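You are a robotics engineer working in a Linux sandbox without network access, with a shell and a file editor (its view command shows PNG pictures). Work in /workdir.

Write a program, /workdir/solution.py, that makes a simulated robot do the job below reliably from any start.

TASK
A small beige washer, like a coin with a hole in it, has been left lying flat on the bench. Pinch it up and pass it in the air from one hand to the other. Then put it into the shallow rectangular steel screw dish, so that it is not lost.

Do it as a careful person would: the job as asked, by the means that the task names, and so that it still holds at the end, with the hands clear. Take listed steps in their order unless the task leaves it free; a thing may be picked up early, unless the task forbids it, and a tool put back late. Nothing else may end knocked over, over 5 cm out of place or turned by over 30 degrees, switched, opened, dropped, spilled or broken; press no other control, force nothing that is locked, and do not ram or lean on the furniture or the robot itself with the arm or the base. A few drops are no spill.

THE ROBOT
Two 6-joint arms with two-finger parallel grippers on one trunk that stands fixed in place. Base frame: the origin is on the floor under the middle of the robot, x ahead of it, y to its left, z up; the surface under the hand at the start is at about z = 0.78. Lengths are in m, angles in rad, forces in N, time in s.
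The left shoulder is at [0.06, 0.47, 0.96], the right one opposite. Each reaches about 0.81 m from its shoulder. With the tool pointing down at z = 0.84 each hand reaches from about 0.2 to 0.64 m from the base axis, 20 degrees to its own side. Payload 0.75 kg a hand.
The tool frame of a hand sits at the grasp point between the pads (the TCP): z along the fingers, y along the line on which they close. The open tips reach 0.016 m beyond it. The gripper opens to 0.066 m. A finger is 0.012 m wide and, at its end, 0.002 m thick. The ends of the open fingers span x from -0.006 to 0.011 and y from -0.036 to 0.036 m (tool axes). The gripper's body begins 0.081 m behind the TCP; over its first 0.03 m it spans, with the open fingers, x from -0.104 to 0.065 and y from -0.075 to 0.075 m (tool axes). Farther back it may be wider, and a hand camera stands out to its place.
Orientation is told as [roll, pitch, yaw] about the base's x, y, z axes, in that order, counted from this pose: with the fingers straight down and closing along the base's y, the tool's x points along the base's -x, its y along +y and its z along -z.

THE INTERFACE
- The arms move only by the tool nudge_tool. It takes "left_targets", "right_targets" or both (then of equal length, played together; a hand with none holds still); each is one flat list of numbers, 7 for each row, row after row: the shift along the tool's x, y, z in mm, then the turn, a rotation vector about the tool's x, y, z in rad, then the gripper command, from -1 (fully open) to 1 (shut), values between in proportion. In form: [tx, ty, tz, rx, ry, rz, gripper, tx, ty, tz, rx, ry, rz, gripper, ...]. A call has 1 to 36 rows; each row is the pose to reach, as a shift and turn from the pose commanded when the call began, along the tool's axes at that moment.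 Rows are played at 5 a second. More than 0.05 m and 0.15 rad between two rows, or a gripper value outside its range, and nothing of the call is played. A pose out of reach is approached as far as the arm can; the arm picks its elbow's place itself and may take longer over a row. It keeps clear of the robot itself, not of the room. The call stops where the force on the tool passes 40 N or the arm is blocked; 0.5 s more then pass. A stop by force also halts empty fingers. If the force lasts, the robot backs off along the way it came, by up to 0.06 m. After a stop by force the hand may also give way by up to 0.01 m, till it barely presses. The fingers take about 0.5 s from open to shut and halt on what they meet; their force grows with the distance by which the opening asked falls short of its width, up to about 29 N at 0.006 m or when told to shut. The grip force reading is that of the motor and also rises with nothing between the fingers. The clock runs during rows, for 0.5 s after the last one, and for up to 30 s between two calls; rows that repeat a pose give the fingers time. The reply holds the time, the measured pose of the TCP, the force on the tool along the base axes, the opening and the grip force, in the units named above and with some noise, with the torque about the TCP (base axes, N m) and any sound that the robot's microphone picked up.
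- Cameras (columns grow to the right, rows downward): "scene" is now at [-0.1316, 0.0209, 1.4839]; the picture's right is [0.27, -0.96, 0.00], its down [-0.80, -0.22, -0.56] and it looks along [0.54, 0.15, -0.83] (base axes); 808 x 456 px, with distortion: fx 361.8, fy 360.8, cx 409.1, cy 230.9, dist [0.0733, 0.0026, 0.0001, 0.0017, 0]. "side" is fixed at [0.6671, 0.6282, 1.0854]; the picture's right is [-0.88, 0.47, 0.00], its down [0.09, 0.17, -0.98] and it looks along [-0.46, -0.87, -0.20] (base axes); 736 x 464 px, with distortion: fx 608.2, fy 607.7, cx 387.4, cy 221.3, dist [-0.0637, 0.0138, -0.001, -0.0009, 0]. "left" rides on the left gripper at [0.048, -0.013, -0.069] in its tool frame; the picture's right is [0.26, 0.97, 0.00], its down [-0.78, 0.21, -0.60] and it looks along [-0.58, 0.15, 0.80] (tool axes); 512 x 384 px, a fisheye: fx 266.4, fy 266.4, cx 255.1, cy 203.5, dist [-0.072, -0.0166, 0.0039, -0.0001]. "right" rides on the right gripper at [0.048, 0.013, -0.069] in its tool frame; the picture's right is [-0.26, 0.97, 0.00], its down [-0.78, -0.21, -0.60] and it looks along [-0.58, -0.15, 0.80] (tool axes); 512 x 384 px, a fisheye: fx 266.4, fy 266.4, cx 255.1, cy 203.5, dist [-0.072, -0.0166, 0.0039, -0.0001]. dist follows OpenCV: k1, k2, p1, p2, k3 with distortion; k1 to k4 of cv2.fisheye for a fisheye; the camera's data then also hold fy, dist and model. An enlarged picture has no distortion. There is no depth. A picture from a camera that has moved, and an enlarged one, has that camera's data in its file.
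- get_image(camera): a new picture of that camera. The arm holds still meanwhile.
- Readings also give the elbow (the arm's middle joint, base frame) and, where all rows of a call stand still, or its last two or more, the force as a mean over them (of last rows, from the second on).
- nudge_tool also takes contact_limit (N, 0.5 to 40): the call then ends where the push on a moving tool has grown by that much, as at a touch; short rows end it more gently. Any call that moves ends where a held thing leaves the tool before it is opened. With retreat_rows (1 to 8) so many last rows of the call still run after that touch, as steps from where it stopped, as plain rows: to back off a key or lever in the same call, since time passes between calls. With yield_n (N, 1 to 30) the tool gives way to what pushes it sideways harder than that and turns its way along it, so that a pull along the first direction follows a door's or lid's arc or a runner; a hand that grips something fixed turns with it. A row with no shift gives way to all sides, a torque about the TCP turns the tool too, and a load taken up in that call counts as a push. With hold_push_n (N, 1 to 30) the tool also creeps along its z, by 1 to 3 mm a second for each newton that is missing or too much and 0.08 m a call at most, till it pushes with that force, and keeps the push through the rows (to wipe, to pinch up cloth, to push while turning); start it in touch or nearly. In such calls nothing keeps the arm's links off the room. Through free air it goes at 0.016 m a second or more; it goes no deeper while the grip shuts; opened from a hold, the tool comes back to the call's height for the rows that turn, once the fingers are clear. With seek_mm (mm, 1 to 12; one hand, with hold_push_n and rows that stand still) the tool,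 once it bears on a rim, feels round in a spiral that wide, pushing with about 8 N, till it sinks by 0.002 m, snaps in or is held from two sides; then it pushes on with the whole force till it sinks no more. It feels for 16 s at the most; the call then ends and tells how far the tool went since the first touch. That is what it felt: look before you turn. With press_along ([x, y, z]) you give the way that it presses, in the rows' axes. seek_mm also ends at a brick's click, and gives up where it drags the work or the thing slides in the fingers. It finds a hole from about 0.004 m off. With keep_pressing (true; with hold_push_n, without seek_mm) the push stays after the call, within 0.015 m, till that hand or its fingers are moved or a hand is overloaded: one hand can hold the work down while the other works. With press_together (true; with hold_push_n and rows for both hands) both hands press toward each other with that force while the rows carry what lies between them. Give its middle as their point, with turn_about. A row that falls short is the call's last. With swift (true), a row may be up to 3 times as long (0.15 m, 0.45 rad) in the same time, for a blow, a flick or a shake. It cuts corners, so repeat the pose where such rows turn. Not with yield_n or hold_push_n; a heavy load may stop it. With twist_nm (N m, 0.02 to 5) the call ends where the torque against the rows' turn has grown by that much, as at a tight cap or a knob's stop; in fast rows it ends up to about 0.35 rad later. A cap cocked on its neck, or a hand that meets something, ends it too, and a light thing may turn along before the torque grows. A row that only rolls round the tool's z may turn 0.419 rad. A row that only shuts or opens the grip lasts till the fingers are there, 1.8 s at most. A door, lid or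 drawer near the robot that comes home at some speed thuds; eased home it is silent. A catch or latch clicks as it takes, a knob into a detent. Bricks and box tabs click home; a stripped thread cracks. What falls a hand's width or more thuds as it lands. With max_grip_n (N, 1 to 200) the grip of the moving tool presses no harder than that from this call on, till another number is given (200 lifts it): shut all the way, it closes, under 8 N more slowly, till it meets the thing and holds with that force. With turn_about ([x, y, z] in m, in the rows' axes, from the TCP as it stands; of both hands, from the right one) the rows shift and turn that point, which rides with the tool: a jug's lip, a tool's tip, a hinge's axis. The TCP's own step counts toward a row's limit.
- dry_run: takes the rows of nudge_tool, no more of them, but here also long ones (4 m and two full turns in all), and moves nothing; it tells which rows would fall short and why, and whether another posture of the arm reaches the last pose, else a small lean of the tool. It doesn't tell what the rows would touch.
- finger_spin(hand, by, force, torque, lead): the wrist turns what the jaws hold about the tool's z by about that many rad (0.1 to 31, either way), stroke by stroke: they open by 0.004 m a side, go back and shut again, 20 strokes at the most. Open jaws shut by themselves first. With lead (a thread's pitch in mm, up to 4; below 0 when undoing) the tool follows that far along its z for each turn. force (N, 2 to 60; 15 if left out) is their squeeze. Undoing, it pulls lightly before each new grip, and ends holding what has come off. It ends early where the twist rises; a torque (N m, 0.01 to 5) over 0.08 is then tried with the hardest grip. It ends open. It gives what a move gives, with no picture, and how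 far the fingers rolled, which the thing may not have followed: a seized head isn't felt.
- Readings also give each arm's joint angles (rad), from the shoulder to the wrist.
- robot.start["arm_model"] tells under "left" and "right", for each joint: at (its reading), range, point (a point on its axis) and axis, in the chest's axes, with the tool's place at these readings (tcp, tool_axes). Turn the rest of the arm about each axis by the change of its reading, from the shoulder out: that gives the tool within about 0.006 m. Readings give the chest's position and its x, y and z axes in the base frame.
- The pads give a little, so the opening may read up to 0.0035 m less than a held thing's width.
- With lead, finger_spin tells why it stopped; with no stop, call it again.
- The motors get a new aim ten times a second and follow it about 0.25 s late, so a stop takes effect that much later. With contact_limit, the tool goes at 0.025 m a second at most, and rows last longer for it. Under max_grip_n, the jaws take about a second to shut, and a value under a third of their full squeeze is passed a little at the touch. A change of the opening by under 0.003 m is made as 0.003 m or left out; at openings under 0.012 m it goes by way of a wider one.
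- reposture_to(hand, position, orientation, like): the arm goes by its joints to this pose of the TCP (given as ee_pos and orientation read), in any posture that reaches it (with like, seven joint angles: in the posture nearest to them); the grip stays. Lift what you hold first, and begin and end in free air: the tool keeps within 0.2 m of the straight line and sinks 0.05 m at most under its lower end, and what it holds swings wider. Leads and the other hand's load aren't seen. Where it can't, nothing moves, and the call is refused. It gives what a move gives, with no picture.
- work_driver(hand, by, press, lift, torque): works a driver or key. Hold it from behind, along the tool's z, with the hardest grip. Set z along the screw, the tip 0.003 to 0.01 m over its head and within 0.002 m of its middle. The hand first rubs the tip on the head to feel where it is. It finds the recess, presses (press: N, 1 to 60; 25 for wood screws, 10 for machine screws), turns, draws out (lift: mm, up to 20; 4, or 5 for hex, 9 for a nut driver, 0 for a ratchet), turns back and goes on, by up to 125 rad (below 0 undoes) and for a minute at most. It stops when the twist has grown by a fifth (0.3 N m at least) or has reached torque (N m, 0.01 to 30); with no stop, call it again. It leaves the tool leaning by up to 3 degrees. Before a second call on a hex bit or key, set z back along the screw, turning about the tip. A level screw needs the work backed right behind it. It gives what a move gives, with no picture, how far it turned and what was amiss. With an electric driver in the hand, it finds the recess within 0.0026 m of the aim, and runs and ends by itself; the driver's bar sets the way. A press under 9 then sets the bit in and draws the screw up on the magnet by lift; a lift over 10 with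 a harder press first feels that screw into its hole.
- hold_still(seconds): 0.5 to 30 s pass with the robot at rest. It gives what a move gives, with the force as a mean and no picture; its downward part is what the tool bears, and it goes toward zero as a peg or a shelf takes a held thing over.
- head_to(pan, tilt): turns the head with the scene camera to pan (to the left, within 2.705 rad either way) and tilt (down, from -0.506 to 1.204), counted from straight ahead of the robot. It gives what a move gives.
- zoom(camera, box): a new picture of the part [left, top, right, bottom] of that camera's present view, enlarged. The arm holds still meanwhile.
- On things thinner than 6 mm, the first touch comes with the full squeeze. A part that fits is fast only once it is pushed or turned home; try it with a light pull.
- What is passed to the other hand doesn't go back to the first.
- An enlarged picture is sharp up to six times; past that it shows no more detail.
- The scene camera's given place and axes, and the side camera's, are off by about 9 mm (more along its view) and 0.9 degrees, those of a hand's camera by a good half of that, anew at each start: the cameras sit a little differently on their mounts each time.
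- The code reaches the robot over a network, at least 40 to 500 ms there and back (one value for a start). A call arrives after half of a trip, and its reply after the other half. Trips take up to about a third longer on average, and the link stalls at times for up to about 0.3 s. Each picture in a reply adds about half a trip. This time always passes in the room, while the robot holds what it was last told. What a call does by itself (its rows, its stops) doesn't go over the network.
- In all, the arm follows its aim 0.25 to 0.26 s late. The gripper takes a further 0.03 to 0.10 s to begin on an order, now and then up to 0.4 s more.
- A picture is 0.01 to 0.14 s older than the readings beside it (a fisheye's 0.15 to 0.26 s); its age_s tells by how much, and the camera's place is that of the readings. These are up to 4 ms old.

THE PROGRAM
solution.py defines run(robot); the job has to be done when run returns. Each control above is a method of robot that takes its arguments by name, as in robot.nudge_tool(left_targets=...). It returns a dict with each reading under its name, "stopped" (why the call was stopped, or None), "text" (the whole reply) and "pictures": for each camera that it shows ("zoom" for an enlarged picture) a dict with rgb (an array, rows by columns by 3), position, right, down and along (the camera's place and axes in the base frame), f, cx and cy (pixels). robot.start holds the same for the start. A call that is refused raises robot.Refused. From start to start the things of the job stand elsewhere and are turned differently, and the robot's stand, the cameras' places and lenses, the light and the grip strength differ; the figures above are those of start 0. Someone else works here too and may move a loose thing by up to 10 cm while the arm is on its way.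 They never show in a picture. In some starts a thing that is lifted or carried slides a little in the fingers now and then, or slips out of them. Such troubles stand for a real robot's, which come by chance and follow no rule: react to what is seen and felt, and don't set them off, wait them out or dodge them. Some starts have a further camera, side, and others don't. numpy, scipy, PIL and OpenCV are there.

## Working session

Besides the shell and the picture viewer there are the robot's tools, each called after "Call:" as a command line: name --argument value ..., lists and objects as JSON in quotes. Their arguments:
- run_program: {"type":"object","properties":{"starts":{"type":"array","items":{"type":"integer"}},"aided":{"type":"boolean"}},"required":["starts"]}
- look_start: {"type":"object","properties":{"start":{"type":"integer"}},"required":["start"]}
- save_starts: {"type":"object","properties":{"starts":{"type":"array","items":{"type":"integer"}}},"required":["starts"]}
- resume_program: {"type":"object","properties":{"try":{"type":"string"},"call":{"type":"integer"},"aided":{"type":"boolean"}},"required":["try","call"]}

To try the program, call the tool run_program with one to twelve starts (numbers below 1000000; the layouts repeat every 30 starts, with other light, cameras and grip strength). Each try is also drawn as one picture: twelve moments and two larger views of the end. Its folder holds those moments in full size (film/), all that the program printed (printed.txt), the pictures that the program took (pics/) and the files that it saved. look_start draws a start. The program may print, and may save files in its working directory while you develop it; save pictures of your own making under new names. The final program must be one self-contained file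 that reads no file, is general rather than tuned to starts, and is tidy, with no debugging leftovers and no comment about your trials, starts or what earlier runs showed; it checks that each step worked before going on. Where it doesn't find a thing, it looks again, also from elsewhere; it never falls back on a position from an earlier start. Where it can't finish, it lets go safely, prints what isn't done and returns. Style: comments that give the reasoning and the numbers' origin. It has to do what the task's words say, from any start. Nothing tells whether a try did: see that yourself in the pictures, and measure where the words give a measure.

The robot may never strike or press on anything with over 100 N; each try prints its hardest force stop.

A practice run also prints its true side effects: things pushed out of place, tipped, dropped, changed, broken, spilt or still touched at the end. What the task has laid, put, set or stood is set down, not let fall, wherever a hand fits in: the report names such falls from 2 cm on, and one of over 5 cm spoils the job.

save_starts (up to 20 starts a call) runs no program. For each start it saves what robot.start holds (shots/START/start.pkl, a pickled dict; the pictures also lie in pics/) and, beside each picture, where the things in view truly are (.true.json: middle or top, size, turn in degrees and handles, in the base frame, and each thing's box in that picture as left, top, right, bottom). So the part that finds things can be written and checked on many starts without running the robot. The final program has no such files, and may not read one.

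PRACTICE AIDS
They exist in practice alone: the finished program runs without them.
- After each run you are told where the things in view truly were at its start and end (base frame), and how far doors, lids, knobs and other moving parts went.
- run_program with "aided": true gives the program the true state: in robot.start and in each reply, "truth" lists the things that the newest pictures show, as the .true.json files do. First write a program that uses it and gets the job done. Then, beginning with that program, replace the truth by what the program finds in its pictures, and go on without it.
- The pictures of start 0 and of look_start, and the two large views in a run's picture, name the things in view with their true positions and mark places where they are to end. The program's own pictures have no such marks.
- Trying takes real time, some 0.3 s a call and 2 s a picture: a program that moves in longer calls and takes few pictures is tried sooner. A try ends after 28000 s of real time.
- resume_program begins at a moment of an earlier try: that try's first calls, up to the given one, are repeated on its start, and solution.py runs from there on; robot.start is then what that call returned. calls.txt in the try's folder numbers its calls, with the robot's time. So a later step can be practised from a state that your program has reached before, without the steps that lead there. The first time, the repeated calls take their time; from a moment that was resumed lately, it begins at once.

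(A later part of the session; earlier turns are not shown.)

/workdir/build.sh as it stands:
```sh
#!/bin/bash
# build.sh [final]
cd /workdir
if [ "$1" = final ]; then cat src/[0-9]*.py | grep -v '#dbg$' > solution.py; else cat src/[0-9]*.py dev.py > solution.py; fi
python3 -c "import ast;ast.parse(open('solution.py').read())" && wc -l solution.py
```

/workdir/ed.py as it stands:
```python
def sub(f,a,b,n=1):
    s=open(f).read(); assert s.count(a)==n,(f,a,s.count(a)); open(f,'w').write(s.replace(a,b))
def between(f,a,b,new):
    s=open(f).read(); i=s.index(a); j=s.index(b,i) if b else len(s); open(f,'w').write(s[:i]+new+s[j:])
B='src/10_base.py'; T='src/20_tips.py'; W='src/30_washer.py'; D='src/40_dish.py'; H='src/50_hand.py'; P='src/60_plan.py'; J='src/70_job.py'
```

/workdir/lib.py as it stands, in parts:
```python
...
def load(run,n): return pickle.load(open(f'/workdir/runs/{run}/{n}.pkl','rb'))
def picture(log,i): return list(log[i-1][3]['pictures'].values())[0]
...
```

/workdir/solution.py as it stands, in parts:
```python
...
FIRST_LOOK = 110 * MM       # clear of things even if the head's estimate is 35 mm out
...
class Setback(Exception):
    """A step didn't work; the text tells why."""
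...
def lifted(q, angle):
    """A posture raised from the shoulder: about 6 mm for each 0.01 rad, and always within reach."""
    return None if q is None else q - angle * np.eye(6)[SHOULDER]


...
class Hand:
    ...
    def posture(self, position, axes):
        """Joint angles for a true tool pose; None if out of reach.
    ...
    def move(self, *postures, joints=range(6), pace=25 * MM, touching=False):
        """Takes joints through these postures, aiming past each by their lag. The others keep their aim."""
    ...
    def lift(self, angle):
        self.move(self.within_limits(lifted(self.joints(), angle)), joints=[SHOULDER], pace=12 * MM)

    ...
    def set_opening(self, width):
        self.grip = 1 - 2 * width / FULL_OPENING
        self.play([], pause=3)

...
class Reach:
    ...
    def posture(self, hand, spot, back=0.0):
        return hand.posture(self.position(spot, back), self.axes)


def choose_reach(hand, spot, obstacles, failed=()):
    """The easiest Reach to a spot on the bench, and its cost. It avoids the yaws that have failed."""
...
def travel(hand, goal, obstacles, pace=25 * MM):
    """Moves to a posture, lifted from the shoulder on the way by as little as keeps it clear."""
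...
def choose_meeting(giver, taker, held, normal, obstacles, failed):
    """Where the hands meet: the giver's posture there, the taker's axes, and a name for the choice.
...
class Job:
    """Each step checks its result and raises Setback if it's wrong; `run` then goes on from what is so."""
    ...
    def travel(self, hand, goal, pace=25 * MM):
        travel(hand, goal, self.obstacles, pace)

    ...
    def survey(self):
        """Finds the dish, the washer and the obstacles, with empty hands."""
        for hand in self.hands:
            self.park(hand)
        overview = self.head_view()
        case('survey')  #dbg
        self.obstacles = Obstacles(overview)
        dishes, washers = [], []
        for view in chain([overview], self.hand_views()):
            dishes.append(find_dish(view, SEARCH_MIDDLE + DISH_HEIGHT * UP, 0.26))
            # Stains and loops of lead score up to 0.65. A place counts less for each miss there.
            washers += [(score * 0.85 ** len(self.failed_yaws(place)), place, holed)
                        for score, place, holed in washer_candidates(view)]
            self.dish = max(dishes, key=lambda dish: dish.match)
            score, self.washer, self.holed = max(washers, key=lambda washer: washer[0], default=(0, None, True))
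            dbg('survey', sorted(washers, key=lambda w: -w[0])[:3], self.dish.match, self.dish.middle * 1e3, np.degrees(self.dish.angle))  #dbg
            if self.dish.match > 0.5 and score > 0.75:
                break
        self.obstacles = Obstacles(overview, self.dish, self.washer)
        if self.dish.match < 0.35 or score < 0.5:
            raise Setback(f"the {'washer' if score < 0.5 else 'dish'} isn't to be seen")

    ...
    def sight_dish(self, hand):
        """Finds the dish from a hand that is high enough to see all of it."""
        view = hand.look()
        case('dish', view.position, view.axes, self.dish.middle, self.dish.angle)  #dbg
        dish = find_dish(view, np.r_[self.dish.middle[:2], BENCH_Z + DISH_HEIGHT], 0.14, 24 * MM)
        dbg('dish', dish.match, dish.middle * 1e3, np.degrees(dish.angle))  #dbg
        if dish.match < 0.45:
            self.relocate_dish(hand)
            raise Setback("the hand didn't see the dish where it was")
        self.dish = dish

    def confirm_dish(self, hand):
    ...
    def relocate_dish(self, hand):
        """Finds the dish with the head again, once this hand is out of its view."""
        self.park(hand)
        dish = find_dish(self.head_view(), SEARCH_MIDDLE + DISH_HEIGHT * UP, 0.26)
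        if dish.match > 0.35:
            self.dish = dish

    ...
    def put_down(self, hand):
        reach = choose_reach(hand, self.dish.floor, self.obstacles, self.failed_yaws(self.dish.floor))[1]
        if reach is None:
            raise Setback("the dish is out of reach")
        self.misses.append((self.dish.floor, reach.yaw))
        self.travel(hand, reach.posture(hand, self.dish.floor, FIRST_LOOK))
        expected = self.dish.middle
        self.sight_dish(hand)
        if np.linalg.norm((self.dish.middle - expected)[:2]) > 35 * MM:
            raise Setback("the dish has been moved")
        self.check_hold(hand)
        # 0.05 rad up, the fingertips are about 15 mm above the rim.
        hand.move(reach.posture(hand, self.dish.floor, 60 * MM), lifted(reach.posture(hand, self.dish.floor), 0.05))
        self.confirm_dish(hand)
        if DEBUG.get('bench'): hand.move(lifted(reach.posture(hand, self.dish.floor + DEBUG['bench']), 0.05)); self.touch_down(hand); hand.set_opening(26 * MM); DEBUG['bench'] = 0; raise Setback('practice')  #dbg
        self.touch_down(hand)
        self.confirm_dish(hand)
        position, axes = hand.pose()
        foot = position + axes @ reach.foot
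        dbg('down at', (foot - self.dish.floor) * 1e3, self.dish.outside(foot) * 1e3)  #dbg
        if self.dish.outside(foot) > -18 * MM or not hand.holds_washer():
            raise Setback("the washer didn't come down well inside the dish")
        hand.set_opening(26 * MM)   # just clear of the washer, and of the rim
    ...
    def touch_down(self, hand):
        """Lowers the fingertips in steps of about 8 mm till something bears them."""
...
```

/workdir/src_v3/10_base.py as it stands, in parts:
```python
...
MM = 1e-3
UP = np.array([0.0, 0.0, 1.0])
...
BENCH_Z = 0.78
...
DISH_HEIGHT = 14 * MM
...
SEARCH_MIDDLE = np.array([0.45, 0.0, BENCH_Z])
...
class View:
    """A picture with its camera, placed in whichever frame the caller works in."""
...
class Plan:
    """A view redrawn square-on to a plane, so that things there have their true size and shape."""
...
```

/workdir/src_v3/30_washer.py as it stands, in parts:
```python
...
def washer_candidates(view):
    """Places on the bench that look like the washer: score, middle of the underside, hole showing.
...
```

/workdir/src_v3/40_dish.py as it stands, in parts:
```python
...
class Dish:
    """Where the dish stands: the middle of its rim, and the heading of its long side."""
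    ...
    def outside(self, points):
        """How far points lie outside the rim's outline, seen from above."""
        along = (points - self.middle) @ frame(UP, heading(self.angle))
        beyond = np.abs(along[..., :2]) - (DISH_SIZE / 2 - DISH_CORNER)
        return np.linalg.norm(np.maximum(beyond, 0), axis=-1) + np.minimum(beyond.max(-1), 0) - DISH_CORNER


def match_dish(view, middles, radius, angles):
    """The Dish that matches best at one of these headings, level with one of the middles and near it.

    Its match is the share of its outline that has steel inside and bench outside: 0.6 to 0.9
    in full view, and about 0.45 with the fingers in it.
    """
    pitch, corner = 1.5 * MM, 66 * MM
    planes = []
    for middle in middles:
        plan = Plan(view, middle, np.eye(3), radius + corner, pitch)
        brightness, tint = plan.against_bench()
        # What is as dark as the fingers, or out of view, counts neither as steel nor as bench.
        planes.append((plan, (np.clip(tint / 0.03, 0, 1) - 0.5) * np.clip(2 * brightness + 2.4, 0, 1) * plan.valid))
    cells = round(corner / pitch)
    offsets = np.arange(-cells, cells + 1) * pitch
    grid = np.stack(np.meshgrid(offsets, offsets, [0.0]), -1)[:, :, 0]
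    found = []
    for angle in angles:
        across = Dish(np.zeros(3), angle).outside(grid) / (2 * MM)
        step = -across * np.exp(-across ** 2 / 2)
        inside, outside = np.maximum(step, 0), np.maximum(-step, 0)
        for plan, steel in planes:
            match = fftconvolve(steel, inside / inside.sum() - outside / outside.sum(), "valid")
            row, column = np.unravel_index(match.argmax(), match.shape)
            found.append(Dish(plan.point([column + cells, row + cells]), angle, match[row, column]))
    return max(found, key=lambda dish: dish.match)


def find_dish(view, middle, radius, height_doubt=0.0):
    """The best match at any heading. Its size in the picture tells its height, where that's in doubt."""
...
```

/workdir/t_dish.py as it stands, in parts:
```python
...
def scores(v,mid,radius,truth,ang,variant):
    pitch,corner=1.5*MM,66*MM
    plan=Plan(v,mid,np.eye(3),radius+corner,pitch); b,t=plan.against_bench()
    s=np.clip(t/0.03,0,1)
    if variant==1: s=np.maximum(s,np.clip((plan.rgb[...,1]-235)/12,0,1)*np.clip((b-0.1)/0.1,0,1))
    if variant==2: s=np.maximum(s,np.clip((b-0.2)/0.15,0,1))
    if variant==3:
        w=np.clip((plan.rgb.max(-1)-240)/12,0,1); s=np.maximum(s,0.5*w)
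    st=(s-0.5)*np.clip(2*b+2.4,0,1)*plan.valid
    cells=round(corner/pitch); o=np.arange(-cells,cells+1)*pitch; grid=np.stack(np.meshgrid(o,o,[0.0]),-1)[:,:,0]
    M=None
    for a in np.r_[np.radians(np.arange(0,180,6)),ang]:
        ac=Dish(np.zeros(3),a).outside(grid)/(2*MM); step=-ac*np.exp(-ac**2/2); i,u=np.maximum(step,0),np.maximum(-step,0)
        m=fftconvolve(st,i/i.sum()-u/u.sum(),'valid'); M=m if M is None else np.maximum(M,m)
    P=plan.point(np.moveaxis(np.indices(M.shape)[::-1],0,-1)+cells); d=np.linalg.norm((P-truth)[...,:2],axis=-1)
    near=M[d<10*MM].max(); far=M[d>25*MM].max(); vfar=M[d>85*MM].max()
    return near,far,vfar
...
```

View /workdir/v/a.png

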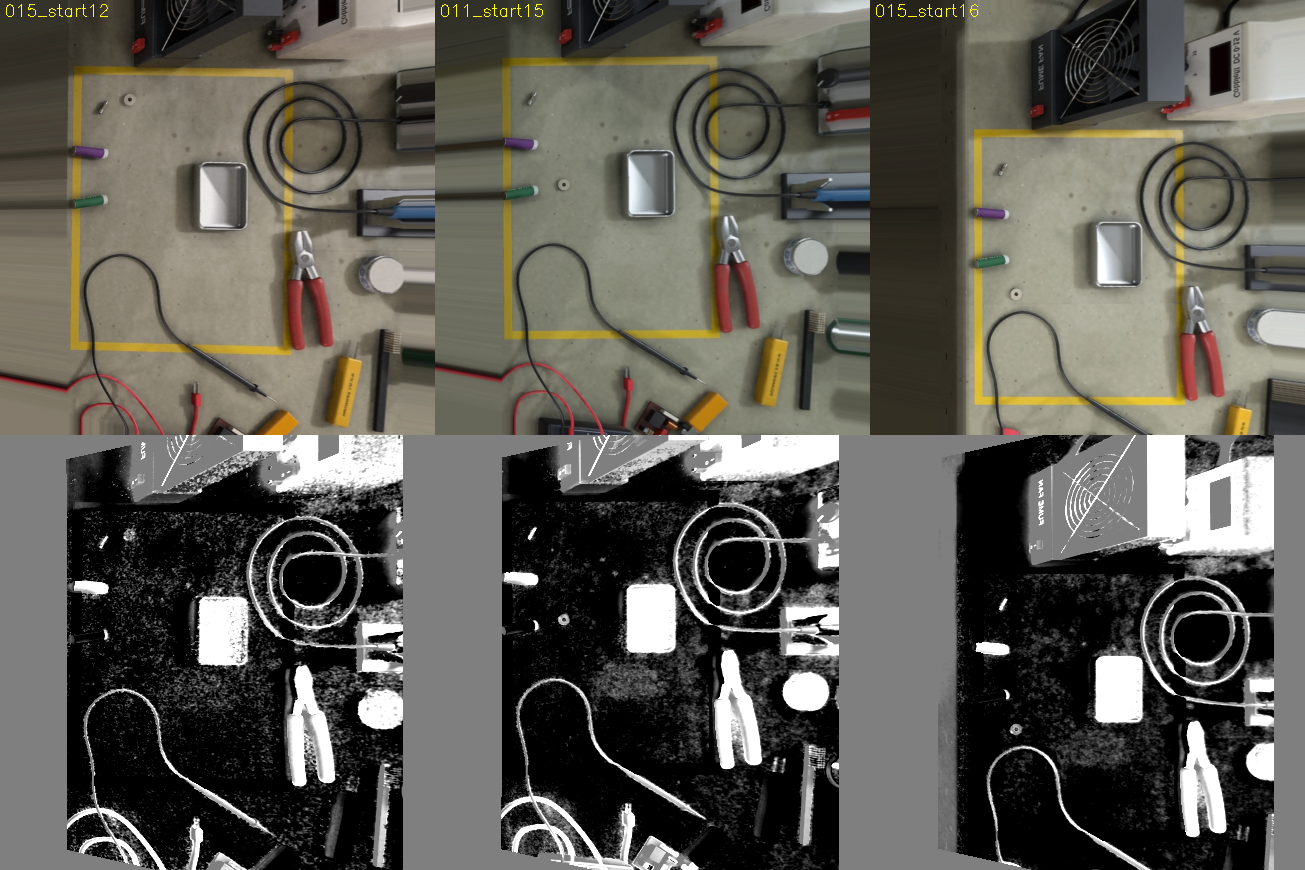

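```bash
cd /workdir && python3 - <<'E'
s=open('t_dish.py').read()
a=s.index('    if variant==1'); b=s.index('    st=')
s=s[:a]+s[b:]
s=s.replace("pitch,corner=1.5*MM,66*MM","pitch,corner=1.5*MM,70*MM; sig,grow=[(2,0),(3,0),(4,0),(3,1)][variant]").replace("ac=Dish(np.zeros(3),a).outside(grid)/(2*MM)","ac=(Dish(np.zeros(3),a).outside(grid)-grow*MM)/(sig*MM)")
open('t_dish.py','w').write(s)
E
time python3 t_dish.py 011
```

```text
survey 30
  v 0 true low [0.48 0.51 0.51 0.56] med 0.67 false(25) hi [0.41 0.41] false(85) hi [0.39 0.41 0.41] margin [0.1  0.14 0.16]
  v 1 true low [0.6  0.6  0.61 0.64] med 0.76 false(25) hi [0.47 0.48] false(85) hi [0.47 0.47 0.48] margin [0.13 0.17 0.19]
  v 2 true low [0.61 0.66 0.66 0.68] med 0.80 false(25) hi [0.55 0.55] false(85) hi [0.55 0.55 0.55] margin [0.12 0.13 0.17]
  v 3 true low [0.65 0.67 0.69 0.69] med 0.79 false(25) hi [0.45 0.48] false(85) hi [0.43 0.45 0.48] margin [0.25 0.27 0.28]
  worst [('015_start12', 5), ('011_start15', 5), ('015_start27', 5), ('011_start2', 5)]
dish 16
  v 0 true low [0.51 0.66 0.66 0.7 ] med 0.73 false(25) hi [0.36 0.37] false(85) hi [0.23 0.24 0.27] margin [0.27 0.35 0.39]
  v 1 true low [0.51 0.7  0.72 0.73] med 0.79 false(25) hi [0.39 0.4 ] false(85) hi [0.27 0.29 0.29] margin [0.26 0.36 0.4 ]
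  v 2 true low [0.52 0.73 0.74 0.75] med 0.81 false(25) hi [0.41 0.42] false(85) hi [0.31 0.31 0.32] margin [0.22 0.36 0.4 ]
  v 3 true low [0.48 0.71 0.71 0.72] med 0.79 false(25) hi [0.38 0.38] false(85) hi [0.27 0.28 0.28] margin [0.23 0.36 0.38]
  worst [('014_start4', 56), ('014_start23', 61), ('015_start14', 55), ('015_start16', 58)]
dish2 45
  v 0 true low [0.27 0.33 0.35 0.35] med 0.56 false(25) hi [0.35 0.36] false(85) hi [0.25 0.26 0.27] margin [0.03 0.09 0.1 ]
  v 1 true low [0.27 0.36 0.37 0.42] med 0.60 false(25) hi [0.38 0.39] false(85) hi [0.29 0.3  0.3 ] margin [-0.    0.08  0.11]
  v 2 true low [0.27 0.37 0.38 0.44] med 0.62 false(25) hi [0.4  0.41] false(85) hi [0.32 0.32 0.33] margin [-0.02  0.06  0.1 ]
  v 3 true low [0.27 0.33 0.35 0.38] med 0.56 false(25) hi [0.37 0.38] false(85) hi [0.3 0.3 0.3] margin [-0.    0.06  0.07]
  worst [('015_start27', 74), ('014_start10', 103), ('015_start16', 67), ('014_start4', 65)]
real	1m52.117s
user	1m49.541s
sys	0m3.075s
```

```bash
cd /workdir && python3 - <<'E'
from ed import *
sub(D,'pitch, corner = 1.5 * MM, 66 * MM','pitch, corner = 1.5 * MM, 69 * MM')
sub(D,'''        across = Dish(np.zeros(3), angle).outside(grid) / (2 * MM)
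''','''        across = (Dish(np.zeros(3), angle).outside(grid) - 0.7 * MM) / (3 * MM)   # blur widens it a little
''')
E
cat > t_dish2.py <<'E'
from lib import *
old=Plan.against_bench
def mk(frac,q):
  def new(self):
    log = np.log(self.rgb + 10)
    lit = self.valid & (self.grey >= frac*np.percentile(self.grey[self.valid],75))
    b,t = log.mean(-1), log @ np.float32([0.5, -1, 0.5])
    return b-np.percentile(b[lit],60), t-np.percentile(t[lit],q)
  return new
R={}
for d in sorted(glob.glob('runs/*')):
    run=os.path.basename(d)
    if not os.path.exists(d+'/cases.pkl') or run<sys.argv[1]: continue
    L=load(run,'log')
    for n,k,a in load(run,'cases'):
        if k not in('survey','dish','dish2'): continue
        out=[]
        for f in (old,mk(0.5,35),mk(0.6,25)):
            Plan.against_bench=f
            if k=='survey':
                v=View(picture(L,n)); out.append([find_dish(v,SEARCH_MIDDLE+DISH_HEIGHT*UP,0.26).match,washer_candidates(v)[0][0],washer_candidates(v)[1][0]])
            elif k=='dish':
                v=View(picture(L,n),a[0],a[1]); D=find_dish(v,np.r_[a[2][:2],BENCH_Z+DISH_HEIGHT],0.14,24*MM); out.append([D.match,0,0])
            else:
                v=View(picture(L,n),a[0],a[1]); s=match_dish(v,[a[2]],9*MM,a[3]+np.radians(np.arange(-6,7,2))); b=find_dish(v,a[2],0.12); out.append([s.match,s.match/b.match,0])
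        R.setdefault(k,[]).append((run,n,out))
for k,r in R.items():
    A=np.array([x[2] for x in r]); print(k,len(r))
    for va in range(3): print('  v',va,'low',np.sort(A[:,va,0])[:5],'med %.2f'%np.median(A[:,va,0]),np.sort(A[:,va,1])[:4],np.sort(A[:,va,2])[-3:])
    print('  worst',[(r[i][0],r[i][1]) for i in np.argsort(A[:,0,0])[:4]])
E
time python3 t_dish2.py 011
```

```text
survey 30
  v 0 low [0.62 0.7  0.72 0.72 0.74] med 0.86 [0.57 0.58 0.58 0.58] [0.59 0.59 0.6 ]
  v 1 low [0.64 0.7  0.71 0.72 0.72] med 0.82 [0.54 0.54 0.54 0.54] [0.58 0.58 0.62]
  v 2 low [0.62 0.68 0.69 0.7  0.7 ] med 0.78 [0.54 0.54 0.54 0.55] [0.57 0.58 0.63]
  worst [('011_start2', 5), ('015_start12', 5), ('015_start5', 5), ('015_start5', 42)]
dish 16
  v 0 low [0.53 0.73 0.74 0.75 0.8 ] med 0.82 [0. 0. 0. 0.] [0. 0. 0.]
  v 1 low [0.51 0.71 0.71 0.75 0.78] med 0.81 [0. 0. 0. 0.] [0. 0. 0.]
  v 2 low [0.44 0.65 0.66 0.7  0.73] med 0.76 [0. 0. 0. 0.] [0. 0. 0.]
  worst [('014_start4', 56), ('015_start14', 55), ('014_start23', 61), ('015_start27', 64)]
dish2 45
  v 0 low [0.34 0.36 0.37 0.38 0.41] med 0.56 [0.97 0.99 0.99 0.99] [0. 0. 0.]
  v 1 low [0.32 0.35 0.36 0.39 0.39] med 0.57 [0.94 0.96 0.96 0.97] [0. 0. 0.]
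  v 2 low [0.29 0.33 0.35 0.35 0.36] med 0.54 [0.94 0.94 0.94 0.96] [0. 0. 0.]
  worst [('014_start4', 65), ('014_start10', 103), ('011_start15', 64), ('014_start4', 68)]
real	2m53.845s
user	2m46.986s
sys	0m7.753s
```

```bash
cd /workdir && python3 - <<'E'
from ed import *
s=open(J).read()
s=''.join(l for l in s.splitlines(True) if "DEBUG.get('bench')" not in l); open(J,'w').write(s)
sub(J,'''        if dish.match < 0.45:
            self.relocate_dish(hand)
            raise Setback("the hand didn't see the dish where it was")
        self.dish = dish
''','''        in_place = np.linalg.norm((dish.middle - self.dish.middle)[:2]) < 35 * MM
        if dish.match < (0.33 if in_place else 0.45):   # other things match up to 0.3, parts of it 0.4
            self.relocate_dish(hand)
            raise Setback("the hand didn't see the dish where it was")
        self.dish = dish
        if not in_place:
            raise Setback("the dish has been moved")
''')
sub(J,'''        expected = self.dish.middle
        self.sight_dish(hand)
        if np.linalg.norm((self.dish.middle - expected)[:2]) > 35 * MM:
            raise Setback("the dish has been moved")
''','''        self.sight_dish(hand)
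''')
sub(J,'if self.dish.match > 0.5 and score > 0.75:','if self.dish.match > 0.55 and score > 0.75:')
sub(J,'if self.dish.match < 0.35 or score < 0.5:','if self.dish.match < 0.45 or score < 0.5:')
sub(J,'if dish.match > 0.35:','if dish.match > 0.5:')
E
cat > scen.py <<'E'

# ---- practice scenarios ----
def _lay(self, hand, spot):
    reach = choose_reach(hand, spot, self.obstacles)[1]
    self.travel(hand, reach.posture(hand, self.dish.floor, FIRST_LOOK))
    old = self.dish.floor; self.sight_dish(hand); spot = spot + self.dish.floor - old
    hand.move(reach.posture(hand, spot, 60 * MM), lifted(reach.posture(hand, spot), 0.05))
    self.touch_down(hand); hand.set_opening(24 * MM); hand.lift(0.1)
    raise Setback('practice: laid')
_put, _pass = Job.put_down, Job.pass_over
def _scenario(self):
    if not hasattr(self, 'scen'):
        self.scen = SCEN[int(round(self.robot.start['left_ee_pos'][0] * 1e4)) % len(SCEN)]; print('scenario', self.scen)
    return self.scen
def _drop(self, hand):
    hand.set_opening(30 * MM); raise Setback('practice: dropped')
def put_down(self, hand):
    s = _scenario(self)
    if s[0] == 'bench': self.scen = ('',); _lay(self, hand, self.dish.floor + s[1])
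    if s[0] == 'droptaker': self.scen = ('',); _drop(self, hand)
    _put(self, hand)
def pass_over(self, giver, taker):
    s = _scenario(self)
    if s[0] == 'dishfirst': self.scen = ('',); _lay(self, giver, self.dish.floor + s[1])
    if s[0] == 'dropgiver':
        self.scen = ('',); self.travel(giver, choose_meeting(giver, taker, *self.held, self.obstacles, [])[0]); _drop(self, giver)
    _pass(self, giver, taker)
Job.put_down, Job.pass_over = put_down, pass_over
E
./build.sh; cat scen.py >> solution.py; echo "SCEN=[('bench',[-0.09,0,0]),('dishfirst',[0.018,0.02,0]),('droptaker',),('dropgiver',)]" >> solution.py
python3 - <<'E'
import pickle
for i in range(30):
    s=pickle.load(open(f'/workdir/shots/{i}/start.pkl','rb')); print(i,int(round(s['left_ee_pos'][0]*1e4))%4,end=' | ')
E
```

```text
1353 solution.py
0 0 | 1 0 | 2 1 | 3 0 | 4 2 | 5 1 | 6 2 | 7 2 | 8 2 | 9 1 | 10 0 | 11 3 | 12 0 | 13 1 | 14 0 | 15 2 | 16 1 | 17 1 | 18 2 | 19 2 | 20 0 | 21 3 | 22 3 | 23 0 | 24 1 | 25 0 | 26 1 | 27 0 | 28 2 | 29 1 | 
```

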